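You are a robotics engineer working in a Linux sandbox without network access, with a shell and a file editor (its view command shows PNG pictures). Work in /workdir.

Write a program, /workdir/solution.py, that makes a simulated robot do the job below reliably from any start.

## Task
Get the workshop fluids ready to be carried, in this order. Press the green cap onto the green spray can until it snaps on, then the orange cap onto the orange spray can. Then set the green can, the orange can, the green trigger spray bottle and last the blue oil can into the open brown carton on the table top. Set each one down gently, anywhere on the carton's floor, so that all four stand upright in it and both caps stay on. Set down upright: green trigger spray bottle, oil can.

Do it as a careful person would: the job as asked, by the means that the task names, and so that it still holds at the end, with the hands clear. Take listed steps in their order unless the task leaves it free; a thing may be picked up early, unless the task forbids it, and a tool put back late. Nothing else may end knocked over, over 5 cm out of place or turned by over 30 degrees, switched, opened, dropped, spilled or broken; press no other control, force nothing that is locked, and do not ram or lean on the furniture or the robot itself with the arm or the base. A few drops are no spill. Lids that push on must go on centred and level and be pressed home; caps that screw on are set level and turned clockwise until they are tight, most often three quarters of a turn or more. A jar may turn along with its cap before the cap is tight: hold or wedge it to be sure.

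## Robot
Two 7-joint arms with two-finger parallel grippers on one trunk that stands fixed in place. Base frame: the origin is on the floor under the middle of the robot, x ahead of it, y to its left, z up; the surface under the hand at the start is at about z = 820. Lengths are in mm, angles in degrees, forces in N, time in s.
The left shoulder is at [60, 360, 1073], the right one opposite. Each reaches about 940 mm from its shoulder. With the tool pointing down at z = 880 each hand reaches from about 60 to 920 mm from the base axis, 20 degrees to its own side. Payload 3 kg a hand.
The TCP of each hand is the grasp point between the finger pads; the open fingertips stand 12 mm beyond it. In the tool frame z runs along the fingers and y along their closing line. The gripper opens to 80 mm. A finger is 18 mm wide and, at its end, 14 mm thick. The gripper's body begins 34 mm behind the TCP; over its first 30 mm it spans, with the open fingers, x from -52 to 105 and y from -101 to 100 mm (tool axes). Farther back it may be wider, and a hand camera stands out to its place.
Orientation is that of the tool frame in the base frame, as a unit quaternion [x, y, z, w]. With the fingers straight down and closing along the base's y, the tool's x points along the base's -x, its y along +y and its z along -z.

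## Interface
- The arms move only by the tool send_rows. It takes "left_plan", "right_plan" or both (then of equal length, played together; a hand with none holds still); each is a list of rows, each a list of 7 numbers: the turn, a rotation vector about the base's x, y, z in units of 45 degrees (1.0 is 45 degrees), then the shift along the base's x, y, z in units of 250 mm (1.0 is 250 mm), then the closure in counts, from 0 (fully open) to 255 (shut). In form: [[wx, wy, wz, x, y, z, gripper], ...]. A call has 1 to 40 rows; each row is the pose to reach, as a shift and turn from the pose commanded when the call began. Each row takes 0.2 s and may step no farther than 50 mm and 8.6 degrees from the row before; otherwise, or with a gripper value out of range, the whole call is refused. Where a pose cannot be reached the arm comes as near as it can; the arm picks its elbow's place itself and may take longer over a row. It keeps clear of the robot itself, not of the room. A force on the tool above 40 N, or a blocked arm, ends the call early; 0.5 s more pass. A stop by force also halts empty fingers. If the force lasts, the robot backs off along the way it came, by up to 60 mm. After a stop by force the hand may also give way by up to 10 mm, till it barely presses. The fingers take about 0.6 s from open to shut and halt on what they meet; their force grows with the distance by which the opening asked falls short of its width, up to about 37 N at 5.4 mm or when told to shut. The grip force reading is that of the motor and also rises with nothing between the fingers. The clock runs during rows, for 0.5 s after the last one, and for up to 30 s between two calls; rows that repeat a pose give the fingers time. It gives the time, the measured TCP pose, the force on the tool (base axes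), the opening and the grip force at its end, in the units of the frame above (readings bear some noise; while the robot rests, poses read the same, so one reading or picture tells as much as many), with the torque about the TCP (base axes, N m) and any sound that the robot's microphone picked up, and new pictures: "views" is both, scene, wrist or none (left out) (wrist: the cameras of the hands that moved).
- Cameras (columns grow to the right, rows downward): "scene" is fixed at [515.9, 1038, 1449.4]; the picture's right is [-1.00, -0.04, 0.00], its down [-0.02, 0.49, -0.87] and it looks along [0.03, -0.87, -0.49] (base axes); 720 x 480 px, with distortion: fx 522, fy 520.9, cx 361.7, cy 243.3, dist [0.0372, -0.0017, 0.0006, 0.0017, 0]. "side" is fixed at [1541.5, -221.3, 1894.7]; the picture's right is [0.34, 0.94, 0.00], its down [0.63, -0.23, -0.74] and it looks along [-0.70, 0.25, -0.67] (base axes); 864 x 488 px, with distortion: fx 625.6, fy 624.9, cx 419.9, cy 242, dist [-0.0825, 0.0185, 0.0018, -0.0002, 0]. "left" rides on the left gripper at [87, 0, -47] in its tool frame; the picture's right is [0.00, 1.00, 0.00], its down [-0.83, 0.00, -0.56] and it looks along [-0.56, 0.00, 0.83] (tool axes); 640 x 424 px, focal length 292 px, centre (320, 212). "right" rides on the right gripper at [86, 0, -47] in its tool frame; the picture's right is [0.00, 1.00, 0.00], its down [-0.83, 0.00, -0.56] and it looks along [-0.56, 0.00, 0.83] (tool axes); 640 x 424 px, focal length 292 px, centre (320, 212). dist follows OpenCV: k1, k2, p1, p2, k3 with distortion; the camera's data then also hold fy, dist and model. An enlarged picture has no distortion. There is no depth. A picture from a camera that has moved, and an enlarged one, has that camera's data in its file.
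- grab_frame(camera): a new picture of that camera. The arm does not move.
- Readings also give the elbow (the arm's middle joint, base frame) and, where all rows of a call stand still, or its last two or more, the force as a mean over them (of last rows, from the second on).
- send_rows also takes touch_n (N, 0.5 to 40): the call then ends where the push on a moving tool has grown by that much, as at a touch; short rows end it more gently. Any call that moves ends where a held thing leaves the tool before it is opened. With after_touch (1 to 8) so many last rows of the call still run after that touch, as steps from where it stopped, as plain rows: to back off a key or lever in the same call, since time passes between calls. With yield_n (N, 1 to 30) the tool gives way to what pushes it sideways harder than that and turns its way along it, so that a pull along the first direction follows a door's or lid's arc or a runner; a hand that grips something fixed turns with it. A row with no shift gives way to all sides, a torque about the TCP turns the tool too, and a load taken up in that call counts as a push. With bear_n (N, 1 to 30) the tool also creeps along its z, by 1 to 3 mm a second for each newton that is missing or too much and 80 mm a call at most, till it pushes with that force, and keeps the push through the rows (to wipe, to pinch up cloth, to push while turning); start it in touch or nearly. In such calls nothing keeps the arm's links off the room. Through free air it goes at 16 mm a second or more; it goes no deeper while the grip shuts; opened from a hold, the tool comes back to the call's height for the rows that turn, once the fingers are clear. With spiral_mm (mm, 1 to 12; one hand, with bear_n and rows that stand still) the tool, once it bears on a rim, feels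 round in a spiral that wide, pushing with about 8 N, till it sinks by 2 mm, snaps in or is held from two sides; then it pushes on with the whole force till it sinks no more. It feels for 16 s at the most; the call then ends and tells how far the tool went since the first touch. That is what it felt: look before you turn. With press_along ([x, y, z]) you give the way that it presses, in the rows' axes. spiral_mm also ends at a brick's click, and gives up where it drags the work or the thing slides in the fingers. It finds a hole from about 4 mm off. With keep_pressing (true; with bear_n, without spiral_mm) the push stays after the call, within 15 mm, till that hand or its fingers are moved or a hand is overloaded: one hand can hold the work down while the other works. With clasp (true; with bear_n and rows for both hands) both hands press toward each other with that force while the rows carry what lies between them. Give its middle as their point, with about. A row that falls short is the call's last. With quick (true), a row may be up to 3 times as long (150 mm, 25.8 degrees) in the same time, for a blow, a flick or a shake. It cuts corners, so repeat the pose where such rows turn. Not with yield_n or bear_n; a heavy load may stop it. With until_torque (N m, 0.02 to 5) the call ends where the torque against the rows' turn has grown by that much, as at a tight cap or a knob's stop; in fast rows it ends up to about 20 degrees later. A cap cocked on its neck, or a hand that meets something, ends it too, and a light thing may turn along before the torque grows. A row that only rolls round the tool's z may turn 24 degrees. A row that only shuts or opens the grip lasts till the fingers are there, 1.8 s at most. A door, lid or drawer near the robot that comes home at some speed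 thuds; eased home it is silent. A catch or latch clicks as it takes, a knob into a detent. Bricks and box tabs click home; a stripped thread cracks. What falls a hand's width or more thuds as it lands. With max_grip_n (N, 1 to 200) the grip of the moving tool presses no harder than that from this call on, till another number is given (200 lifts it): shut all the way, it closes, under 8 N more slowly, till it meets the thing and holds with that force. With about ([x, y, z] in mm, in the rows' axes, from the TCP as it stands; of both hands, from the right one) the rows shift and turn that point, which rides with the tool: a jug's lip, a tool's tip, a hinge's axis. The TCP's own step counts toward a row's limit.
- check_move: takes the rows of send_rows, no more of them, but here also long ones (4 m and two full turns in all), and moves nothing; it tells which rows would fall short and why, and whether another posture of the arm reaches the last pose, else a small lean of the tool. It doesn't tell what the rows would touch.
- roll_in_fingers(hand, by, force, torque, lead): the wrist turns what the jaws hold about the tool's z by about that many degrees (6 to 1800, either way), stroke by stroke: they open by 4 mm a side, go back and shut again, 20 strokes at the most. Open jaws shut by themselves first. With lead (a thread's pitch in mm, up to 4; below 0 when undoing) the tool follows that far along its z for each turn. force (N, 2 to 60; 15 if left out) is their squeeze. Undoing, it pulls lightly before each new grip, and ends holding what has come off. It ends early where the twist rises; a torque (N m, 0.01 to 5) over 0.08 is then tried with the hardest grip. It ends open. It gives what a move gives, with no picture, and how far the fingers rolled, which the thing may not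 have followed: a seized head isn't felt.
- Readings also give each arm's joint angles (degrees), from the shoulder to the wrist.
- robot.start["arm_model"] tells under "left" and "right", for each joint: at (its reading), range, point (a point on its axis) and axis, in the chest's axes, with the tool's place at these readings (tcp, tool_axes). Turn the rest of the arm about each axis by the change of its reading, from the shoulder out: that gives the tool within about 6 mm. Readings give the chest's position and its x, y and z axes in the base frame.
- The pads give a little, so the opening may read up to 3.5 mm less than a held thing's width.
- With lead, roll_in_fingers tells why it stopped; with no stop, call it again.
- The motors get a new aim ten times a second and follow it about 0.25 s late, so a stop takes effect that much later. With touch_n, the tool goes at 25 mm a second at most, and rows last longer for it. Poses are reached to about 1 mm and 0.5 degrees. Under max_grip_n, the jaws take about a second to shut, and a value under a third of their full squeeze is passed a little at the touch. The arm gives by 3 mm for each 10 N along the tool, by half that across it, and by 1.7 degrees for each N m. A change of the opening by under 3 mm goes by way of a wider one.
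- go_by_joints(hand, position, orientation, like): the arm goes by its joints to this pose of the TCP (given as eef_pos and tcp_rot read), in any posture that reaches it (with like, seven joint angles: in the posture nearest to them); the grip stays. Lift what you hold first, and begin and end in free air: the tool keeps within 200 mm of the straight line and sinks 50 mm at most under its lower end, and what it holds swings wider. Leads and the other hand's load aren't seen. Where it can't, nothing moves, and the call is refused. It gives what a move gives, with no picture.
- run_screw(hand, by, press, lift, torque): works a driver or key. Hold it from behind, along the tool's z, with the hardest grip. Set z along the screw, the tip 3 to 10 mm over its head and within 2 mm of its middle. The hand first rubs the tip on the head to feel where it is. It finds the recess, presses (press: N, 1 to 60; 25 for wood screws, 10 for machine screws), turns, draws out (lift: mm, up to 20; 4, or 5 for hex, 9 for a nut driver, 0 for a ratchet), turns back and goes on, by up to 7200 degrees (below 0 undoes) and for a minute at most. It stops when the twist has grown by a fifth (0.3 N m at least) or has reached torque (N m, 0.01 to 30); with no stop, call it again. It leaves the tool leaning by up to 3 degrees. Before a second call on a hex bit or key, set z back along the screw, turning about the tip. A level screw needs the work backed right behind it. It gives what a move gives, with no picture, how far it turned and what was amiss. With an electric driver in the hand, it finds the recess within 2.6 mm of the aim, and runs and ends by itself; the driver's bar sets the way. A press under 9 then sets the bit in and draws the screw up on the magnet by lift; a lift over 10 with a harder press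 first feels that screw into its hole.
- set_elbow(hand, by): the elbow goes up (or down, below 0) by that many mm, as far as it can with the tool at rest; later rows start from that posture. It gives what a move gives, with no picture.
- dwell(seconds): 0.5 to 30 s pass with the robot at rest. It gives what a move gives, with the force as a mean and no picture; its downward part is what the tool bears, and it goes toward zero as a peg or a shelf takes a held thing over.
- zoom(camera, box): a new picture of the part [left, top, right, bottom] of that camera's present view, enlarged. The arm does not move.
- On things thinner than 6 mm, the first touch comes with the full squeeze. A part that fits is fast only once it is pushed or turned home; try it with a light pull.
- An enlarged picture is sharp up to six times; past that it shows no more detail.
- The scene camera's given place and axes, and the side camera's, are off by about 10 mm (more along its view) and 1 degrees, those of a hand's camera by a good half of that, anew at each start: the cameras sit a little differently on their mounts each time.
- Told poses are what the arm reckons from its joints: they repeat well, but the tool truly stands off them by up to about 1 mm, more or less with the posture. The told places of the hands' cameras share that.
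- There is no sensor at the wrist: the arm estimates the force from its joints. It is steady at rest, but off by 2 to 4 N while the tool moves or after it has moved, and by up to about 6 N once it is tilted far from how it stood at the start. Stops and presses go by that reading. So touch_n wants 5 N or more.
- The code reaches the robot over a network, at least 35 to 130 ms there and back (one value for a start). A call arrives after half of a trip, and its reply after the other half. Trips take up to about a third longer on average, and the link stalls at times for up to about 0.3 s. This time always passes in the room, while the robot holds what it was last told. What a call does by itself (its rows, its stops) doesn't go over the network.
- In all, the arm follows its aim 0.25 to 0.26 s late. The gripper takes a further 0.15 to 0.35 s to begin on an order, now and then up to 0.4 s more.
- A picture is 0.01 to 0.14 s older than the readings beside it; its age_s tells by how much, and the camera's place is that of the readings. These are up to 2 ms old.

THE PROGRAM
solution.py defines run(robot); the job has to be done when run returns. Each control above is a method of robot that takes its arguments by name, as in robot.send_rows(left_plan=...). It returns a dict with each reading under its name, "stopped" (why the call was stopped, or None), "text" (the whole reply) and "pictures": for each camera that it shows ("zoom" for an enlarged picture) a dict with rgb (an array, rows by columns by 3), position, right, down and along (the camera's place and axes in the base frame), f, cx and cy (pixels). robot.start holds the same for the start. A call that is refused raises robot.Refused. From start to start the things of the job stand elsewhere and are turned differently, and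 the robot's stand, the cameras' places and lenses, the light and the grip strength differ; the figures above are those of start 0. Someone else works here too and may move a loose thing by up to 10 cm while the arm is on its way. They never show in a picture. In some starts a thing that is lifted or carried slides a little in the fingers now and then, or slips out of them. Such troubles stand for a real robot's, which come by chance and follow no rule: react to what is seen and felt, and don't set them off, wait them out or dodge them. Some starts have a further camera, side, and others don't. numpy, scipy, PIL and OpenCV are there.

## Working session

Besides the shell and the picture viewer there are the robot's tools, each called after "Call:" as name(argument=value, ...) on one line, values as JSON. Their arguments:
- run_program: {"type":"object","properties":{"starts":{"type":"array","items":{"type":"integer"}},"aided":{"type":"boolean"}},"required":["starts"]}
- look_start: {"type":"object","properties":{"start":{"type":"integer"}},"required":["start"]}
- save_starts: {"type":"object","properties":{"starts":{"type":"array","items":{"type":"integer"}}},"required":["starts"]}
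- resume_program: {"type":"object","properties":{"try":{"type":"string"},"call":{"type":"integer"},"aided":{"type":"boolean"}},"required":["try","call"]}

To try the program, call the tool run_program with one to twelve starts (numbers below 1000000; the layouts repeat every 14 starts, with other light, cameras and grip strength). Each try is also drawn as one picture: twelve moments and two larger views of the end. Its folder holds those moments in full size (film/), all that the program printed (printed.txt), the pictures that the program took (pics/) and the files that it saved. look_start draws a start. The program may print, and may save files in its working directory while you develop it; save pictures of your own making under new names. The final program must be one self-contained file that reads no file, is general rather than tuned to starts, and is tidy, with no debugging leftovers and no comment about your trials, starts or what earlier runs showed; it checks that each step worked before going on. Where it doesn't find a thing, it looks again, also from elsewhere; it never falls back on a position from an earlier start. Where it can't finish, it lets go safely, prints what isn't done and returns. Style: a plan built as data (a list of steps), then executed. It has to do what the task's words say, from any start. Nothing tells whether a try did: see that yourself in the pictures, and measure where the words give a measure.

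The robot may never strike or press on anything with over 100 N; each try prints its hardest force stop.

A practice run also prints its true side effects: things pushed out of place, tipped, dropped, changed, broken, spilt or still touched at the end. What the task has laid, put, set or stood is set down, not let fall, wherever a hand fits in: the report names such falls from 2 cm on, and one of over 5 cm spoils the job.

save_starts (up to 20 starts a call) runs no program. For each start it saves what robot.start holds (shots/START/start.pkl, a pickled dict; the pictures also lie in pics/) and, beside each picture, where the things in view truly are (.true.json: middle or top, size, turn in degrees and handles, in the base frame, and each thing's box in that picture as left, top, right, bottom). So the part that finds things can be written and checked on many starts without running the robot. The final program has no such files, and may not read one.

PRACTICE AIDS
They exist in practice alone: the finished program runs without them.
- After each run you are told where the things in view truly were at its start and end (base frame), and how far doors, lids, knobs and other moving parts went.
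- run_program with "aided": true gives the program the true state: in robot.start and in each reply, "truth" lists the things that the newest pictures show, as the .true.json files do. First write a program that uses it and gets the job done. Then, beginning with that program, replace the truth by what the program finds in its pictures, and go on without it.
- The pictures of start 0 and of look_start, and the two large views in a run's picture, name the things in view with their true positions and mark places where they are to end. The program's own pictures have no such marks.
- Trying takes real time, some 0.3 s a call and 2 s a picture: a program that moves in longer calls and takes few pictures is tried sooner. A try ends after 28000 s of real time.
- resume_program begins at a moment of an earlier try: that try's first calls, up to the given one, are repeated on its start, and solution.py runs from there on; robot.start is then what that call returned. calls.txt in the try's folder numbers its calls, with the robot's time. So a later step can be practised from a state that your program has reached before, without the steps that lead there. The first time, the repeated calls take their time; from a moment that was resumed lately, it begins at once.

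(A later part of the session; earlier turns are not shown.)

```bash
cd /workdir; cat parts/p9*
```

```text
# ---------------------------------------------------------------- the job

# Poses of the left hand; the right hand takes their mirror images.
PARK = (400, 470, 1250, -50, 18)
SURVEY = [[(590, 200, 1230, -15, -24), (620, 230, 1280, 60, -20), (450, 330, 1300, 0, -15),
           (600, 420, 1280, -80, -15), (680, 300, 1220, -165, -5)],
          [(760, 230, 1200, -30, -10), (560, 560, 1220, 10, -10), (380, 420, 1250, 30, -35)]]
ROUNDS = 24
PATIENCE = 5    # how often the same trouble may come

Step = namedtuple("Step", "words action is_done name")


def mirrored(pose, hand):
    return np.array(pose, float) * [1, SIDES[hand], 1, SIDES[hand], 1]


class Job:
    """Carries out a plan. After any trouble it frees its hands, surveys the bench and goes on with what is left."""

    def __init__(self, robot):
        self.planner = Planner(robot.start)
        self.arms = Arms(robot, self.planner)
        self.scene = Scene(robot, self.arms)
        self.aim = None
        self.left = []

    def execute(self, plan):
        self.left, troubles = list(plan), []
        for _ in range(ROUNDS):
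            try:
                self.free_hands()
                self.survey()
                self.left = [step for step in plan if not step.is_done(self, step.name)]
                if not self.left:
                    break
                if not any(self.move_aside(thing) for thing in self.scene.others() if not thing.is_upright):
                    self.work()
            except Trouble as trouble:
                print("trouble:", trouble)
                troubles.append(str(trouble))
                self.planner.setbacks += [self.aim.pose] if self.aim else []
                self.aim = None
                if troubles.count(str(trouble)) == PATIENCE:
                    break
        for ending in (self.free_hands, self.lower_and_open, self.free_hands, self.park):
            try:
                ending()
            except Trouble as trouble:
                print("trouble:", trouble)
        for step in self.left:
            print("not done:", step.words)

    def work(self):
        while self.left:
            step = self.left[0]
            step.action(self, step.name)
            print("done:", step.words)
            self.left.pop(0)
            self.scene.doubted.clear()

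    # ---- looking around

    def survey(self):
        """Looks at the bench from more and more places till all things are found."""
        scene = self.scene
        if scene.things:
            self.park()
        views = [scene.look(hand) for hand in SIDES]
        for poses in SURVEY:
            for pose in poses:
                if stopped := self.arms.glide({hand: mirrored(pose, hand) for hand in SIDES}):
                    raise Trouble(f"the survey was stopped: {stopped}")
                views += [scene.look(hand) for hand in SIDES]
            for camera in () if scene.things else scene.cameras.values():
                calibrate(camera, [view for view in views if view.camera is camera])
            bench = Bench(views)
            missing = scene.locate(bench)
            if not missing:
                self.planner.bare_places = [place for place in bench.bare_places()
                                            if not in_carton(place, scene.things["carton"])]
                return
        raise Trouble("cannot find the " + " and the ".join(missing))

    # ---- moving about

    def go(self, hand, goal):
        load = self.scene.load if hand == self.scene.holder else None
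        way = self.planner.route(hand, self.arms.pose(hand), goal, load, obstacles(self.scene.others()))
        if way is None:
            raise Trouble(f"the {hand} hand has no free way")
        self.arms.follow(hand, way, STEADY if load else FAST)

    def park(self, hands=tuple(SIDES)):
        for hand in hands:
            if np.abs(self.arms.pose(hand) - mirrored(PARK, hand)).max() > 10:
                self.go(hand, mirrored(PARK, hand))

    def approach(self, option, pose):
        """Brings the hand to a pose above an option, with the other hand out of the way."""
        self.park([other_hand(option.hand)])
        self.aim = option
        self.go(option.hand, pose)

    def descend(self, hand, pose):
        """Goes down through what should be free air."""
        if self.arms.feel_down(hand, pose, 8):
            raise Trouble(f"the {hand} hand touched something on its way down")

    # ---- taking and letting go

    def take(self, planned, pick):
        scene, arms, hand, name = self.scene, self.arms, pick.hand, planned.name

        def pose():
            thing = scene.things[name]
            turn = replace(thing, axes=thing.axes @ planned.axes.T).yaw
            return np.r_[thing.to_base(planned.to_local(pick.pose[:3])), pick.pose[3] + turn, pick.pose[4]]

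        self.approach(pick, raised(pose(), HOVER))
        scene.confirm(name, [scene.look(hand)])
        arms.follow(hand, [raised(pose(), HOVER - 15)], 20)
        self.descend(hand, pose())
        scene.confirm(name, [scene.look(hand)], if_in_sight=True)
        if np.abs(pose() - arms.pose(hand)).max() > 3:
            self.descend(hand, pose())
        width = arms.grip(hand, SHUT)
        thing, (place, axes) = scene.things[name], arms.frame(hand)
        if abs(width - (CAP_HEIGHT if by_its_ends(thing.seen_from(place, axes)) else thing.kind.width)) > 6:
            raise Trouble(f"the {name} is not in the fingers as it should be")
        scene.hold(hand, replace(thing, place=thing.place + axes[:, 1] * dot(place - pose()[:3], axes[:, 1])))
        arms.follow(hand, [raised(arms.pose(hand), 30)], 12)

    def set_down(self, foot, yaw, tilt=0):
        """Lowers the load from above this place till it is felt to rest, and returns it as it rests."""
        scene, arms, hand = self.scene, self.arms, self.scene.holder
        pose = pose_over(scene.load, foot, yaw, tilt)
        arms.follow(hand, [np.r_[pose[:2], arms.pose(hand)[2], pose[3:]]], 20)
        for force in (6, 9):
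            touched = arms.feel_down(hand, raised(pose, -25), force)
            if arms.pose(hand)[2] < pose[2] + 6:
                break
        else:
            scene.refit_load(scene.look(hand))
        thing = scene.held()
        if not touched or thing.bottom > foot[2] + 15:
            raise Trouble(f"the {thing.name} does not come to rest")
        thing = thing if tilt else replace(thing, axes=about_z(thing.yaw))
        return replace(thing, place=thing.place + (foot[2] - thing.bottom) * UP)

    def let_go(self, thing):
        """Opens the fingers, draws the hand away and checks that the thing rests as it should."""
        scene, arms, hand = self.scene, self.arms, self.scene.holder
        arms.grip(hand, 0)
        scene.release()
        scene.things[thing.name] = thing
        pose = arms.pose(hand)
        if abs(pose[4]) > 70:
            pose[:3] -= 40 * tool_axes(pose)[:, 2]
        arms.follow(hand, [pose, raised(pose, HOVER)], 20)
        scene.confirm(thing.name, [scene.look(hand)], if_in_sight=True)

    # ---- putting things right

    def free_hands(self):
        """Lifts the hands out from among the things, and sets aside what they still hold."""
        scene, arms = self.scene, self.arms
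        if scene.load and not arms.closure[scene.holder]:
            scene.release()
        for hand in SIDES:
            if hand != scene.holder and arms.width(hand) < OPEN - 5:
                arms.grip(hand, 0)
            pose = arms.pose(hand)
            lifts = np.arange(20, TABLE + (400 if hand == scene.holder else 320) - pose[2], 20)
            lifts = [lift for lift in lifts if lift < HOVER or np.isfinite(self.planner.arms[hand].strain(raised(pose, lift)))]
            if lifts:
                arms.glide({hand: raised(pose, lifts[-1])}, 20)
        if scene.load:
            self.set_aside()

    def set_aside(self):
        """Rests the load on a bare place of the bench."""
        scene = self.scene
        spot = self.planner.rest(scene.holder, scene.load, scene.others())
        if not spot:
            raise Trouble(f"there is no room for the {scene.load.name}")
        there = carried_to(scene.load, spot.pose)
        self.approach(spot, raised(spot.pose, HOVER))
        scene.refit_load(scene.look(spot.hand))
        self.let_go(self.set_down(np.r_[there.place[:2], TABLE], spot.pose[3], 90 * round(there.tilt / 90)))

    def move_aside(self, thing):
        """Moves a thing to a bare place, turning it up if it has toppled. Tells whether there was a way to."""
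        picks = self.planner.clearing_picks(thing, self.scene.others(thing.name))
        if picks:
            self.take(thing, picks[0])
            self.set_aside()
        return bool(picks)

    def choose(self, options, thing):
        """The best option for a thing. If there is none, it or a neighbour is moved out of the crowd for the next try."""
        if options:
            return options[0]
        gaps = {other.name: np.linalg.norm((other.middle - thing.middle)[:2])
                for other in self.scene.others("carton", *self.scene.packed)}
        crowd = [name for name in sorted(gaps, key=gaps.get) if gaps[name] < 200]
        if len(crowd) > 1:
            any(self.move_aside(self.scene.things[name]) for name in crowd)
        raise Trouble(f"no hand can bring the {thing.name} to its place")

    def lower_and_open(self):
        """The last resort with a load: it goes straight down till it touches."""
        hand = self.scene.holder
        if hand:
            pose = self.arms.pose(hand)
            self.arms.feel_down(hand, raised(pose, TABLE - pose[2]), 8)
            self.arms.grip(hand, 0)

    # ---- the two kinds of step

    def is_capped(self, name):
        return name in self.scene.snapped

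    def cap(self, name):
        scene, arms = self.scene, self.arms
        cap, can = scene.things[CAPS[name]], scene.things[name]
        picks = self.planner.cap_picks(cap, can, scene.others(cap.name, name)) if cap.is_upright and can.is_upright else []
        self.take(cap, self.choose(picks, cap if can.is_upright else can))
        hand = scene.holder
        press = self.planner.press(hand, upright_grasp(scene.load), can, obstacles(scene.others(name)))
        if not press:
            raise Trouble(f"the {name} is out of reach in this grasp")

        def seat(above):
            return pose_over(scene.load, scene.things[name].place + (CAP_SEAT + above) * UP, press.pose[3])

        self.approach(press, past_the_cap(seat(0)))
        for close in (False, True):
            view = scene.look(hand)
            scene.confirm_load(view)
            scene.confirm(name, [view], if_in_sight=close)
            arms.settle(hand, seat(42))
        for force, depth in ((6, 15), (20, 30), (28, 40)):
            arms.feel_down(hand, seat(-depth), force)
            if arms.heard("snap"):
                scene.snapped.add(name)
                return self.let_go(replace(scene.things[name], kind=CAPPED[name]))
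            if arms.pose(hand)[2] > seat(26)[2] and force > 6:
                break
        raise Trouble(f"the {cap.name} did not snap on")

    def is_packed(self, name):
        thing = self.scene.things[name]
        return name in self.scene.packed and thing.is_upright and in_carton(thing.place, self.scene.things["carton"])

    def pack(self, name):
        scene = self.scene
        names = [step.name for step in self.left if step.action is Job.pack]
        things, carton = [scene.things[one] for one in names], scene.things["carton"]
        picks = [self.planner.picks(thing, obstacles(scene.others(*names[:k + 1]))) if thing.is_upright else []
                 for k, thing in enumerate(things)]
        spot = self.choose(self.planner.layouts(things, picks, carton, scene.others("carton", *names)), things[0])
        self.take(things[0], next(pick for pick in picks[0] if pick[1:3] == spot[1:3]))
        self.approach(spot, raised(spot.pose, CARRY))
        views = [scene.look(spot.hand), scene.look(other_hand(spot.hand))]
        scene.confirm_load(views[0])
        scene.confirm("carton", views)
        foot = scene.things["carton"].to_base(carton.to_local(standing_at(things[0], spot).place))
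        thing = self.set_down(foot, spot.pose[3])
        scene.packed.add(name)
        self.let_go(thing)


PLAN = [
    Step("press the green cap onto the green can", Job.cap, Job.is_capped, "green can"),
    Step("press the orange cap onto the orange can", Job.cap, Job.is_capped, "orange can"),
    Step("set the green can into the carton", Job.pack, Job.is_packed, "green can"),
    Step("set the orange can into the carton", Job.pack, Job.is_packed, "orange can"),
    Step("set the spray bottle into the carton", Job.pack, Job.is_packed, "spray bottle"),
    Step("set the oil can into the carton", Job.pack, Job.is_packed, "oil can"),
]


def run(robot):
    Job(robot).execute(PLAN)
```

```bash
cd /workdir; cat parts/p7* parts/p8*; cat dev/rp.py dev/spy.py dev/exp.py dev/exps.txt dev/sum.py
```

```text
# ---------------------------------------------------------------- moving

FAST, STEADY, SLOW = 44.0, 34.0, 5.0    # mm a row
SHUT = 255


class Arms:
    """Sends poses to the two arms and keeps their latest readings."""

    def __init__(self, robot, planner):
        self.robot, self.planner = robot, planner
        self.reading = robot.start
        self.closure = dict.fromkeys(SIDES, 0)

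    def width(self, hand):
        return self.reading[f"{hand}_grip_width"]

    def frame(self, hand):
        return (np.array(self.reading[f"{hand}_eef_pos"]),
                Rotation.from_quat(self.reading[f"{hand}_tcp_rot"]).as_matrix())

    def pose(self, hand):
        """The measured pose, its yaw wound as the last joint stands."""
        place, axes = self.frame(hand)
        yaw = np.degrees(np.arctan2(-axes[0, 1], axes[1, 1]))
        along = about_z(-yaw) @ axes[:, 2]
        wound = self.planner.arms[hand].heading(place) + SIDES[hand] * self.reading[f"{hand}_joint angles"][6]
        return np.r_[place, wound + wrap(yaw - wound), np.degrees(np.arctan2(along[0], -along[2]))]

    def rows(self, hand, poses):
        place, axes = self.frame(hand)
        turns = Rotation.from_matrix(tool_axes(poses) @ axes.T).as_rotvec(degrees=True) / 45
        return [[*turn.tolist(), *((pose[:3] - place) / 250).tolist(), self.closure[hand]]
                for turn, pose in zip(turns, np.asarray(poses))]

    def send(self, rows, **options):
        """Returns why the rows were stopped, if they were, and raises Trouble if shut fingers are empty."""
        try:
            self.reading = self.robot.send_rows(**{f"{hand}_plan": plan for hand, plan in rows.items()}, **options)
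        except self.robot.Refused as refusal:
            raise Trouble(f"a move was refused: {refusal}") from refusal
        stopped = self.reading["stopped"]
        if "left the tool" in (stopped or ""):
            self.reading = self.robot.dwell(seconds=0.5)
        for hand in SIDES:
            if self.closure[hand] and self.width(hand) < 3:
                self.closure[hand] = 0
                raise Trouble(f"the {hand} hand has nothing in its fingers")
        return stopped

    def glide(self, goals, speed=FAST, **options):
        """Moves hands along straight lines, easing in and out. Returns why it stopped early, if it did."""
        starts = {hand: self.pose(hand) for hand in goals}
        ways = np.array([goals[hand] - starts[hand] for hand in goals])
        steps = max(np.linalg.norm(ways[:, :3], axis=1).max() / speed, np.linalg.norm(ways[:, 3:], axis=1).max() / 7.6)
        if steps > 22:
            halfway = {hand: (starts[hand] + goals[hand]) / 2 for hand in goals}
            return self.glide(halfway, speed, **options) or self.glide(goals, speed, **options)
        paces = np.r_[0.4, np.ones(max(int(np.ceil(steps - 0.8)), 0)), 0.4, 0]
        shares = np.cumsum(paces)[:, None] / paces.sum()
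        return self.send({hand: self.rows(hand, starts[hand] + shares * way) for hand, way in zip(goals, ways)},
                         **options)

    def follow(self, hand, waypoints, speed=FAST):
        """Moves through free air, and raises Trouble if the hand is stopped or falls short."""
        for waypoint in waypoints:
            if np.abs(waypoint - self.pose(hand)).max() < 0.6:
                continue
            stopped = self.glide({hand: waypoint}, speed)
            if not stopped and np.abs(waypoint - self.pose(hand)).max() > 4:
                stopped = self.glide({hand: waypoint}, speed)
            if stopped:
                raise Trouble(f"the {hand} hand was stopped: {stopped}")
            if np.abs(waypoint - self.pose(hand)).max() > 12:
                raise Trouble(f"the {hand} hand fell short of its way")

    def settle(self, hand, pose):
        """Brings the hand to a nearby pose as exactly as it goes."""
        self.follow(hand, [pose], STEADY)
        if np.abs(pose - self.pose(hand)).max() > 0.7:
            self.follow(hand, [pose], STEADY)

    def feel_down(self, hand, pose, force):
        """Goes slowly to a pose and tells whether a touch of this force ended the move."""
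        return bool(self.glide({hand: pose}, SLOW, touch_n=force))

    def grip(self, hand, closure):
        self.closure[hand] = closure
        for _ in range(2):
            self.send({hand: [[0, 0, 0, 0, 0, 0, closure]] * 2})
            if closure or self.width(hand) > OPEN - 2:
                break
        return self.width(hand)

    def heard(self, sound):
        return any(line.startswith("heard") and sound in line for line in self.reading["text"].splitlines())

# ---------------------------------------------------------------- keeping track of the things

FOUND = 0.36       # the least merit of a thing in several views from afar
CONFIRMED = 0.42   # the same in a view from close by


def other_hand(hand):
    return "right" if hand == "left" else "left"


class Scene:
    """What is known of the things: those that rest somewhere, and the one in a hand."""

    def __init__(self, robot, arms):
        self.robot, self.arms = robot, arms
        self.cameras = {hand: Camera() for hand in SIDES}
        self.things = {}
        self.holder, self.load = None, None
        self.snapped, self.packed = set(), set()
        self.doubted = set()

    def others(self, *names):
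        return [thing for name, thing in self.things.items() if name not in names]

    def held(self):
        place, axes = self.arms.frame(self.holder)
        return replace(self.load, place=place + axes @ self.load.place, axes=axes @ self.load.axes)

    def hold(self, hand, thing):
        self.holder, self.load = hand, thing.seen_from(*self.arms.frame(hand))
        self.things.pop(thing.name, None)
        self.packed.discard(thing.name)

    def release(self):
        self.holder, self.load = None, None

    def look(self, hand):
        arms, other = self.arms, other_hand(hand)
        blockers = [finger_model(arms.width(hand), arms.frame(hand)),
                    arm_model(arms.planner.arms[other], arms.pose(other), arms.reading[f"{other}_elbow"])]
        if self.load:
            blockers.append(self.held())
        return View(self.robot.grab_frame(camera=hand)["pictures"][hand], self.cameras[hand], blockers)

    def find(self, name, kind, bench, found):
        """Seeks a thing where it was and at the likeliest places that the things found so far leave free."""
        views, others = bench.views, list({**self.things, **found}.values())

        def fits(guesses):
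            results = (fit_resting(guess, views, others, 10) for guess in guesses)
            return [result for result in results
                    if result.merit > FOUND and result.size > 100 and overlap(result.thing, found.values()) < 12]

        def search(upright, count=4, apart=8):
            guesses = bench.guesses(postures(name, kind, upright), count, apart)
            results = fits(replace(guess, place=guess.place + CARTON_WALL * UP)
                           if "carton" in found and in_carton(guess.middle, found["carton"]) else guess for guess in guesses)
            return [result for result in results if kind is not BARE_CAN or label_of(result.thing, views, others) == name]

        unmoved = fits([replace(self.things[name], kind=kind)]) if name in self.things else []
        results = unmoved + search(True)
        if not (unmoved if self.things else results) and name != "carton":
            results += search(False)
            results += fits(Thing(name, kind, self.things[can].place + CAP_SEAT * UP, np.eye(3))
                            for can in set(self.things) - self.snapped if CAPS.get(can) == name)
        results = results or search(True, 16, 2)
        if results:
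            thing = max(results, key=lambda result: result.merit).thing
            found[name] = turned_right(thing, views, others) if name in CAPS.values() and thing.is_round else thing
        return bool(results)

    def locate(self, bench):
        """Finds all things anew, and returns the names of those that are not found."""
        found = {}
        missing = [name for name in ("carton", "spray bottle", "oil can") if not self.find(name, KINDS[name], bench, found)]
        for can, cap in CAPS.items():
            if can in self.snapped and self.find(can, CAPPED[can], bench, found):
                continue
            apart = dict(found)
            lost = [name for name in (cap, can) if not self.find(name, KINDS[name], bench, apart)]
            if not lost:
                self.snapped.discard(can)
            if can not in self.snapped:
                found = apart
            missing += lost
        self.things.update(found)
        return missing

    def confirm(self, name, views, if_in_sight=False):
        """Corrects the place of a thing, and raises Trouble if it or one of its neighbours has been moved."""
        thing, others = self.things[name], self.others(name)
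        if if_in_sight and len(Edges(thing, views, others, 1).pixel) < 45:
            return
        result = fit_resting(thing, views, others, 10)
        for guess in Bench(views).guesses(postures(name, thing.kind, thing.is_upright), 2, near=thing.middle):
            rival = fit_resting(replace(guess, place=guess.place + (thing.bottom - guess.bottom) * UP), views, others, 10)
            if (rival.merit > max(result.merit + 0.06, CONFIRMED) and rival.size > result.size / 2
                    and overlap(rival.thing, others) < 12 and np.linalg.norm(rival.thing.place - result.thing.place) > 8):
                self.things[name] = rival.thing
                raise Trouble(f"the {name} is not where it was")
        if result.merit < CONFIRMED:
            raise Trouble(f"the {name} is not where it was")
        self.things[name] = result.thing
        for other in others:
            result = fit_resting(other, views, self.others(other.name), 6)
            if result.merit < 0.27 and result.size > 80 and other.name not in self.doubted:
                self.doubted.add(other.name)
                raise Trouble(f"the {other.name} is not where it was")

    def refit_load(self, view):
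        """Corrects how the load sits in the fingers, and tells whether it was seen and has not swung."""
        before = self.held()
        result = fit_held(before, view, self.others(), self.arms.frame(self.holder))
        if result.merit < 0.35:
            return False
        self.hold(self.holder, result.thing)
        return dot(before.axes[:, 2], result.thing.axes[:, 2]) > np.cos(np.radians(6))

    def confirm_load(self, view):
        if not self.refit_load(view):
            raise Trouble(f"the {self.load.name} does not sit in the fingers as it did")
exec(open('/workdir/dev/data.py').read())
class FakeArms(Arms):
    def __init__(s,r,P): s.reading=r; s.planner=P
class Replay:
    def __init__(s,run):
        D=pickle.load(open(glob.glob('/workdir/runs/'+run)[0]+'/log.pkl','rb')); s.L=D['log']; s.C={h:Camera(*x) for h,x in D['cams'].items()}; s.P=Planner(D['start'])
    def thing(s,p): return Thing(p[0],CAPPED[p[0]] if p[1] else KINDS[p[0]],p[2],p[3])
    def scene(s,k):
        l=s.L[k]; sc=Scene(None,FakeArms(l['last'],s.P)); sc.cameras=s.C; sc.things={p[0]:s.thing(p) for p in l['things']}; sc.snapped=set(l['snapped'])
        if l['held']:
            t=s.thing(l['held']); sc.hold(min(SIDES,key=lambda h:np.linalg.norm(sc.arms.frame(h)[0]-t.middle)),t)
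        class R:
            def grab_frame(_,camera): return dict(pictures={camera:l['pic']})
        sc.robot=R(); return sc
    def view(s,k): return s.scene(k).look(s.L[k]['cam'])
    def show(s,ks,cols=4,w=480,draw=True):
        ims=[]
        for k in ks:
            v=s.view(k); im=overlay(v,list(s.scene(k).things.values())+v.blockers) if draw else v.rgb[...,::-1].copy(); cv2.putText(im,f"{k} {s.L[k]['tag']}",(5,22),0,.8,(0,255,255),2); ims.append(im)
        cv2.imwrite('/workdir/dev/m1.png',mont(ims,cols,w))
if __name__=='__main__' and len(sys.argv)>2: Replay(sys.argv[1]).show([int(a) for a in sys.argv[2:]])


# ---- development logger
_Job, _print = Job, print
def run(robot):
    import pickle, traceback, time
    trace, log, true = [], [], {}
    state = dict(last=robot.start)
    NAMES={'chain lube can':'green can','brake cleaner can':'orange can','empty brake carton':'carton','spray bottle':'spray bottle','oil can':'oil can','lid':'lid'}
    def note(r):
        lids=[]
        for t in r.get('truth') or []:
            n=NAMES.get(t['name'])
            if n=='lid': lids.append(t)
            elif n: true[n]=t
        if lids: true['lids']=lids
    def say(*a):
        line=' '.join(map(str,a)); trace.append('## '+line)
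        if not line.startswith('done'): _print(round(state['last']['clock']), line[:150])
    globals()['print']=say
    job=Job(robot); send=job.arms.send; look=job.scene.look
    def spy(rows,**o):
        r=send(rows,**o); l=state['last']=job.arms.reading; note(l); h=list(rows)[0]
        extra=[x for x in l['text'].split('\n') if not x.startswith(('left_','right_','clock','chest','left joints','right joints','stopped'))]
        trace.append(f"{l['clock']} {h[0]} {job.arms.pose(h).round(1).tolist()} F{l[h+'_contact_force']} w{l[h+'_grip_width']} {(r or '')[16:110]} {[e for e in extra if 'so far' not in e] or ''}")
        return r
    job.arms.send=spy
    grab=robot.grab_frame
    class R:
        def grab_frame(s,**k):
            r=grab(**k); note(r); state['pic']=r['pictures'][k['camera']]; return r
    job.scene.robot=R()
    def pack(t): return (t.name,t.kind is CAPPED.get(t.name),t.place,t.axes)
    def spy_look(h):
        v=look(h); sc=job.scene
        log.append(dict(cam=h,pic=state['pic'],true=dict(true),things=[pack(t) for t in sc.things.values()],held=sc.load and pack(sc.held()),snapped=set(sc.snapped),
                        tag=traceback.extract_stack()[-2].name if traceback.extract_stack()[-2].name!='<listcomp>' else traceback.extract_stack()[-3].name,last={k:x for k,x in job.arms.reading.items() if k not in('pictures','arm_model')}))
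        trace.append(f'look {len(log)-1} {h} {log[-1]["tag"]}'); return v
    job.scene.look=spy_look
    locate=job.scene.locate
    def spy_locate(views,*a):
        m=locate(views,*a); trace.append(f'locate {len(views.views)} missing {m} '+' '.join(f'{n}{t.place.round().astype(int).tolist()}y{t.yaw:.0f}t{t.tilt:.0f}' for n,t in job.scene.things.items())); return m
    job.scene.locate=spy_locate
    try: job.execute(PLAN)
    except Exception as e:
        _print('CRASH',traceback.format_exc()[-400:]); trace.append(traceback.format_exc())
    pickle.dump(dict(log=log,cams={h:(c.mount,c.bench) for h,c in job.scene.cameras.items()},start={k:x for k,x in robot.start.items() if k!='pictures'}),open('log.pkl','wb')); open('trace.txt','w').write('\n'.join(trace))


import os
EXP = eval(open('/workdir/dev/exps.txt').read()).get(int(os.getcwd().split('start')[-1]), [])
_execute, _go, _survey, _take = Job.execute, Job.go, Job.survey, Job.take
def go(self, hand, goal):
    load = self.scene.load if hand == self.scene.holder else None
    for e in EXP:
        if e[0] == 'drop' and load and load.name == e[1]:
            EXP.remove(e)
            start = self.arms.pose(hand)
            poses = sampled([start] + self.planner.route(hand, start, goal, load, obstacles(self.scene.others())), 30, 7)[1:]
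            n = max(int(len(poses) * e[2]), 1)
            if n > 6: self.arms.send({hand: self.arms.rows(hand, poses[:n - 4])}); poses, n = poses[n - 4:], 4
            rows = self.arms.rows(hand, poses[:n + 3])
            for r in rows[n - 1:]: r[6] = 0
            print('exp: drop', load.name, poses[n - 1].round())
            self.arms.send({hand: rows}); self.arms.grip(hand, SHUT); self.arms.grip(hand, SHUT)
    _go(self, hand, goal)
def topple(job, name, steps):
    for grasp, tilt in steps:
        sc = job.scene; t = sc.things[name]; pts = obstacles(sc.others(name)); best = None
        for hand in SIDES:
            for pick in job.planner.reaches(hand, grasp, grip_poses(t, grasp), pts, CARRY)[:1]:
                load = t.seen_from(pick.pose[:3], tool_axes(pick.pose))
                for b in job.planner.bare_places:
                    if np.linalg.norm((pts - b)[:, :2], axis=1).min() < 130: continue
                    for o in job.planner.reaches(hand, grasp, np.array([pose_over(load, b, y, tilt) for y in YAW_STEPS]), pts, HOVER)[:1]:
                        th = carried_to(load, o.pose); c = pick.cost + o.cost + np.linalg.norm(th.middle - t.middle) / 200
                        if min(np.linalg.norm(th.middle[:2] - q[:2]) for q in job.planner.bare_places) > 40: continue
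                        if tilt == 90 and len(steps) > 1 and not any(job.planner.reaches(h, steps[1][0], grip_poses(th, steps[1][0]), pts, CARRY) for h in SIDES): continue
                        if not best or c < best[0]: best = c, pick, o, b
        if not best: print('exp: cannot topple'); return
        _, pick, o, b = best
        job.take(t, pick); job.approach(o, raised(o.pose, HOVER)); job.let_go(job.set_down(b, o.pose[3], tilt)); print('exp: toppled', name, tilt, b)
    raise Trouble('exp')
def take(self, planned, pick):
    for e in list(EXP):
        if e[0] == 'before' and e[1] == planned.name:
            EXP.remove(e)
            if e[2] == 'lay': topple(self, e[1], [(e[3], 95 if 'bottle' in e[1] else 90)])
            if e[2] == 'flip': topple(self, e[1], [(Grasp(31, None, 32), 90), (Grasp(14, None, -148), 180)])
            if e[2] == 'shift':
                t = self.scene.things[e[3]]; d = np.array([*e[4], 0.])
                self.scene.things[e[3]] = replace(t, place=t.place + d); print('exp: shift', e[3])
                return self.work()
    _take(self, planned, pick)
_clear = Planner.clearing_picks
def clear(self, thing, others):
    o = _clear(self, thing, others)
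    for e in list(EXP):
        if e[0] == 'prefer' and e[1] == thing.name and any(map(e[2], o)):
            EXP.remove(e); o = list(filter(e[2], o))
    if o: print('exp: clearing', thing.name, o[0].hand, tuple(o[0].grasp))
    return o
Job.go, Job.take, Planner.clearing_picks = go, take, clear
{1006:[('before','spray bottle','lay',Grasp(140,90,-88,2))],
 1007:[('before','green can','lay',Grasp(100,None,-90,7)),('prefer','green can',lambda o:abs(o.grasp.lean)==58)],
 1008:[('drop','green can',0.95),('drop','oil can',0.3)],
 1009:[('drop','green cap',0.95),('drop','spray bottle',0.95)],
}
import glob,sys,re,os
for r in sorted(glob.glob('/workdir/runs/'+sys.argv[1])):
    if not os.path.exists(r+'/trace.txt'): print(r,'no trace'); continue
    L=open(r+'/trace.txt').read().split('\n'); t=[l[3:] for l in L if l.startswith('## ') and not l.startswith('## done')]
    print(r.split('/')[-1],sum(l.startswith('## done') for l in L),'done',[x[:70] for x in t],[l[:60] for l in L if l.startswith('locate') and 'missing []' not in l][:2] or '')
```

```bash
cd /workdir; cat parts/p6*; cat runs/019_start56/printed.txt; tail -40 runs/019_start56/trace.txt; ls runs/019_start56
```

```text
# ---------------------------------------------------------------- finding things

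# The merit is the share of the model's outline that lies on edges, less where its colours are wrong.
# The size counts the points of the outline that the views show.
Fit = namedtuple("Fit", "thing merit size")

FAINT_EDGE = 0.03


def silhouette(view, part, thing):
    """Points along the part's outline as the view sees it, and the outward normals in the picture."""
    corners = thing.to_base(part.points)
    depth = view.depth(corners)
    pixels = view.project(corners)
    if depth.min() < 10 or (pixels.max(0) < 0).any() or (pixels.min(0) > view.size).any():
        return np.empty((0, 3)), np.empty((0, 2))
    first = cv2.convexHull(np.float32(pixels), returnPoints=False)[:, 0]
    second = np.roll(first, -1)
    sides = pixels[second] - pixels[first]
    ends = np.r_[0, np.cumsum(np.linalg.norm(sides, axis=1))]
    spacing = max(3.5, min(part.radius, 60) / 12 * view.focal / depth.mean())
    along = np.arange(spacing / 2, ends[-1], spacing)
    k = np.searchsorted(ends, along) - 1
    share = (along - ends[k]) / (ends[k + 1] - ends[k])
    near, far = (1 - share) / depth[first[k]], share / depth[second[k]]
    points = corners[first[k]] + (far / (near + far))[:, None] * (corners[second[k]] - corners[first[k]])
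    return points, unit(sides[k])[:, ::-1] * [1, -1]


class Edges:
    """The visible outline of a thing's model in some views, and the edges that the pictures show across it."""

    def __init__(self, thing, views, others, reach):
        self.thing = thing
        self.offsets = np.arange(-reach, reach + 0.1, 0.5)
        found = [self.trace(view, others) for view in views]
        self.motion, self.pixel, self.strength = (np.concatenate(column) for column in zip(*found))

    def trace(self, view, others):
        thing, parts = self.thing, self.thing.kind.parts
        outlines = [silhouette(view, part, thing) for part in parts]
        points, normals = (np.concatenate(column) for column in zip(*outlines))
        owner = np.repeat(np.arange(len(parts)), [len(outline[0]) for outline in outlines])
        pixels = view.project(points)
        keep = view.shows(pixels, 4)
        if keep.any():
            scene = view.scene(thing, others)
            colours = np.array([part.colour for one in scene for part in one.kind.parts] + [""])
            probes = pixels + np.array([-0.6, 1.5, 4])[:, None, None] * normals
            hits, distance = (column.reshape(3, -1) for column in view.first_hits(probes.reshape(-1, 2), scene))
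            keep &= (hits[0] == owner) & ((colours[hits[1]] != colours[owner]) | (colours[owner] == "brown"))
            keep &= ((hits[1:] < len(parts)) | (distance[1:] > distance[0])).all(0)
        if not keep.any():
            return np.empty((0, 6)), np.empty(0), np.empty((0, len(self.offsets)))
        points, normals, owner, pixels = points[keep], normals[keep], owner[keep], pixels[keep]

        pixel = view.depth(points) / view.focal
        slant = dot(normals, pixels - view.middle) / view.focal
        across = np.c_[normals, -slant] @ view.axes.T
        motion = np.c_[across, np.cross(points - thing.middle, across) * np.pi / 180]

        line = pixels[:, None] + (self.offsets / pixel[:, None])[..., None] * normals[:, None]
        step = np.maximum(1, 0.4 / pixel)[:, None, None] * normals[:, None]
        side = step[..., ::-1] * [1, -1]
        patch = {(i, j): sample(view.shades, line + i * step + 1.5 * j * side) * CHANNEL_GAINS
                 for i in (-1, 1) for j in (-1, 1)}
        over = ((patch[1, 1] + patch[1, -1] - patch[-1, 1] - patch[-1, -1]) ** 2).sum(-1) / 4
        beside = ((patch[1, 1] - patch[1, -1] + patch[-1, 1] - patch[-1, -1]) ** 2).sum(-1) / 4
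        padded = np.pad(over, ((0, 0), (1, 1)), constant_values=np.inf)
        strength = over / (over + 2 * beside + (2 * FAINT_EDGE) ** 2)
        strength *= (over >= padded[:, :-2]) & (over > padded[:, 2:]) & view.shows(line)
        for hue in set(VIVID) & set(colours[owner]):
            rows = colours[owner] == hue
            within, without = (sample(view.hues[hue], line[rows] + k * step[rows]) for k in (-2.5, 2.5))
            strength[rows] *= 0.15 + 0.85 * ramp(within - without, 0, 0.6)
        return motion, pixel, strength

    def blur(self, slack):
        return np.hypot(slack, 0.6 * self.pixel)[:, None]

    def weights(self, step, slack):
        misses = self.offsets - (self.motion @ step)[:, None]
        return self.strength * np.exp(-0.5 * (misses / self.blur(slack)) ** 2)

    def support(self, step):
        """The share of the outline that lies on edges once the thing has made this step."""
        return float(self.weights(step, 1.2).max(1).mean())

    def best_step(self, steps):
        """Of many steps, the one that lays most of the outline on edges."""
        near = np.maximum.reduce([np.roll(np.pad(self.strength, ((0, 0), (6, 6))), k, 1) * np.exp(-k * k / 24)
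                                  for k in range(-5, 6)])
        rows = np.arange(len(near))[::len(near) // 700 + 1]
        cells = np.int32((np.float32(self.motion[rows] @ steps.T) - self.offsets[0]) * 2 + 6.5)
        return steps[near[rows[:, None], np.clip(cells, 0, near.shape[1] - 1)].sum(0).argmax()]

    def settle(self, step, freedom, slacks):
        """Draws the outline to the nearest edges by a mixture of the steps in `freedom`."""
        motion = self.motion @ freedom.T
        for slack in slacks:
            weights = self.weights(step, slack)
            total = weights.sum(1) + 1e-9
            trust = 0.1 * total / (total + 0.15) / self.blur(slack)[:, 0] ** 2
            step = np.linalg.solve(motion.T * trust @ motion + np.eye(len(freedom)),
                                   motion.T @ (trust * (weights @ self.offsets) / total)) @ freedom
        return step


def hues_seen(thing, views, others):
    """For each colour of the model and each hue, how surely the pixels that show that colour have that hue."""
    corners = thing.to_base(np.concatenate([part.points for part in thing.kind.parts]))
    colours, values = [], []
    for view in views:
        pixels = np.clip(view.project(corners), 0, view.size - 1)
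        pixels = np.linspace(pixels.min(0), pixels.max(0), 18)
        pixels = np.stack(np.meshgrid(*pixels.T), -1).reshape(-1, 2)
        hits = view.first_hits(pixels, view.scene(thing, others))[0]
        own = (hits >= 0) & (hits < len(thing.kind.parts))
        colours += [thing.kind.parts[k].colour for k in hits[own]]
        values.append([view.hues[hue][tuple(np.int32(pixels[own].round()).T[::-1])] for hue in HUES])
    values = np.concatenate(values, 1)
    return {colour: dict(zip(HUES, values[:, np.array(colours) == colour])) for colour in set(colours)}


def label_of(can, views, others):
    """The name of a bare can by the colour of its label, or None if that is not clear."""
    label = hues_seen(can, views, others).get("label")
    lead = label["green"].mean() - label["orange"].mean() if label else 0
    return None if abs(lead) < 0.012 else "green can" if lead > 0 else "orange can"


def fit(thing, views, others, freedom):
    """Moves a thing till its outline lies on the edges, by up to each of the steps (shift, turn) in `freedom`."""
    freedom = np.array(freedom, float)
    arms = thing.to_base(thing.kind.cloud) - thing.middle
    reaches = [np.linalg.norm(step[:3] + np.cross(np.radians(step[3:]), arms), axis=1).max() for step in freedom]
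    shares = [np.linspace(-1, 1, 2 * min(int(reach / 2), 6) + 1) if reach > 2 else [0] for reach in reaches[:3]]
    steps = np.array(list(itertools.product(*shares))) @ freedom[:3]
    for span in (round(max(reaches)) + 4, 7, 5):
        edges = Edges(thing, views, others, span)
        if len(edges.pixel) < 12:
            return Fit(thing, 0.0, 0)
        step = edges.settle(edges.best_step(steps), freedom, (2, 1.5, 1.5, 1, 1, 0.7, 0.7))
        thing, steps = thing.moved(step), np.zeros((1, 6))
    vivid = [hues[colour] for colour, hues in hues_seen(thing, views, others).items() if colour in VIVID]
    coloured = ramp(np.concatenate(vivid).mean(), 0, 0.55) if vivid else 1
    return Fit(thing, edges.support(step) * coloured, len(edges.pixel))


def fit_resting(thing, views, others, reach):
    """Fits a thing that may have slid and turned on its support by about `reach`."""
    spin = np.degrees(reach / np.linalg.norm((thing.to_base(thing.kind.cloud) - thing.middle)[:, :2], axis=1).max())
    return fit(thing, views, others, np.diag([reach, reach, 0, 0, 0, spin])[[0, 1] if thing.is_round else [0, 1, 5]])


def fit_held(thing, view, others, tool):
    """Fits a thing that may have slid between the fingers, or swung about their closing line."""
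    closing = tool[1][:, 1]
    down, ahead, across = (np.r_[shift, 0, 0, 0] for shift in (14 * UP, 6 * np.cross(closing, UP), 2 * closing))

    def swung(start, angle):
        middle = tool[0] + Rotation.from_rotvec(angle * closing, degrees=True).apply(start.middle - tool[0])
        swing = np.r_[np.cross(np.radians(9) * closing, middle - tool[0]), 9 * closing]
        result = fit(start.moved(np.r_[middle - start.middle, angle * closing]), [view], others, [down, ahead, swing, across])
        return result._replace(merit=result.merit - 0.08)

    def best(fits):
        return max(fits, key=lambda result: result.merit * ramp(result.size, 0, 40))

    lower = thing.moved(-1.5 * down)
    result = best([fit(start, [view], others, [down, ahead, across]) for start in (thing, lower)] + [swung(thing, 0)])
    if result.merit < 0.5:
        result = best([result] + [swung(start, angle) for start in (thing, lower) for angle in (-36, -24, -12, 12, 24, 36)])
    return result


def turned_right(cap, views, others):
    """The cap with its closed end up if its upper end is lit, and with its hollow up if that end is dark."""
    foot, contrasts = cap.middle - CAP_HEIGHT / 2 * UP, []
    top, wall = (foot + np.concatenate([ring(*size) for size in sizes])
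                 for sizes in (((45, 8), (45, 16), (45, 22)), ((15, 32.5), (25, 32.3), (33, 32.1))))
    for view in views:
        shades = []
        for points in (top, wall[dot(unit((wall - foot) * [1, 1, 0]), unit(view.eye - wall)) > 0.25]):
            pixels = view.project(points)
            seen = (view.first_hits(pixels, view.scene(cap, others))[0] == 0) & view.shows(pixels)
            if seen.sum() > 10:
                shades.append(np.median(sample(view.shades, pixels[None, seen])[..., 0]))
        if len(shades) == 2:
            contrasts.append(shades[0] - shades[1])
    if contrasts and (np.median(contrasts) > 0.08) != (cap.tilt < 90):
        return cap.moved([0, 0, 0, 0, 180, 0])
    return cap


def postures(name, kind, upright):
    """The ways in which a thing may rest on the bench at the origin: upright, or else toppled."""
    turns = np.arange(0, 180, 2.5) if name == "carton" else np.arange(0, 360, 12)
    if upright:
        tilts = [np.eye(3)]
    elif kind.round:
        tilts = [about_y(90), about_y(180)]
    else:
        tilts = [about_y(95) @ about_z(roll) for roll in (90, -90)]
    corners, found = np.concatenate([part.points for part in kind.parts]), []
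    for tilt in tilts:
        lowest = (corners @ tilt[2]).min()
        for turn in [0] if kind.round and abs(tilt[2, 2]) > 0.99 else turns:
            thing = Thing(name, kind, (TABLE - lowest) * UP, about_z(turn) @ tilt)
            found.append(replace(thing, place=thing.place - thing.middle * [1, 1, 0]))
    return found


def overlap(thing, others):
    """How deep the thing's model reaches into the others, leaving out what sits on top of it."""
    points = thing.to_base(thing.kind.cloud)
    return max([-solid_distance(other.kind.solids, other.to_local(points)).min()
                for other in others if abs(other.bottom - thing.bottom) < 100], default=0)
87 trouble: the left hand has nothing in its fingers
150 trouble: the left hand has nothing in its fingers
362 trouble: the left hand has nothing in its fingers
389 trouble: no hand can bring the oil can to its place
430 trouble: no hand can bring the oil can to its place
465 trouble: no hand can bring the oil can to its place
500 trouble: no hand can bring the oil can to its place
533 trouble: no hand can bring the oil can to its place
550 not done: set the oil can into the carton
look 108 right survey
493.3 l [449.1, 329.6, 1300.3, 0.2, -14.7] F[0.1, 0.4, -0.1] w79.8  
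look 109 left survey
look 110 right survey
496.6 l [601.2, 419.9, 1279.7, -80.2, -15.2] F[0.8, -0.7, -0.1] w79.8  
look 111 left survey
look 112 right survey
500.1 l [679.8, 300.3, 1219.9, -164.8, -5.0] F[0.4, -1.3, -0.5] w79.8  
look 113 left survey
look 114 right survey
locate 12 missing [] carton[791, 94, 820]y90t0 green can[841, -18, 823]y-41t0 orange can[741, -12, 823]y-20t0 spray bottle[751, 79, 823]y168t0 oil can[774, 144, 823]y124t0
## trouble: no hand can bring the oil can to its place
509.4 l [539.5, 384.7, 1235.0, -107.7, 6.5] F[0.9, -1.7, -0.2] w79.8  
512.0 l [399.9, 470.0, 1250.6, -49.9, 17.8] F[1.1, -1.6, -0.4] w79.8  
514.6 r [539.9, -384.9, 1234.9, 107.4, 6.6] F[-0.4, 1.6, 0.8] w79.9  
517.1 r [399.8, -470.1, 1249.9, 50.2, 18.0] F[-0.7, 0.9, 1.4] w79.9  
look 115 left survey
look 116 right survey
520.2 l [590.5, 200.1, 1229.2, -15.1, -23.8] F[-0.8, 0.2, -0.1] w79.8  
look 117 left survey
look 118 right survey
523.5 l [619.7, 230.2, 1280.2, 60.1, -19.9] F[0.6, -1.0, -1.6] w79.8  
look 119 left survey
look 120 right survey
526.4 l [449.3, 330.3, 1300.9, -0.1, -15.1] F[-0.2, -0.1, -0.8] w79.8  
look 121 left survey
look 122 right survey
529.7 l [600.7, 419.3, 1279.7, -80.0, -15.1] F[-0.3, -0.6, -1.2] w79.8  
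look 123 left survey
look 124 right survey
533.2 l [680.0, 300.1, 1219.5, -165.1, -5.0] F[-0.1, -0.9, -0.7] w79.8  
look 125 left survey
look 126 right survey
locate 12 missing [] carton[791, 94, 820]y90t0 green can[841, -18, 823]y-41t0 orange can[741, -12, 823]y-20t0 spray bottle[751, 79, 823]y168t0 oil can[774, 144, 823]y124t0
## trouble: no hand can bring the oil can to its place
542.2 l [540.1, 385.1, 1235.4, -107.3, 6.5] F[0.2, 0.4, 0.6] w79.8  
544.8 l [399.6, 470.4, 1249.7, -50.2, 18.3] F[0.2, -1.7, -0.4] w79.8  
547.4 r [539.8, -384.5, 1235.2, 107.8, 6.6] F[0.1, 0.6, 1.0] w79.9  
550.0 r [399.6, -470.2, 1249.8, 49.7, 17.8] F[-1.0, -0.5, 0.5] w79.9  
## not done: set the oil can into the cartoncalls.txt
film
film.png
log.pkl
pics
printed.txt
solution.py
trace.txt
```

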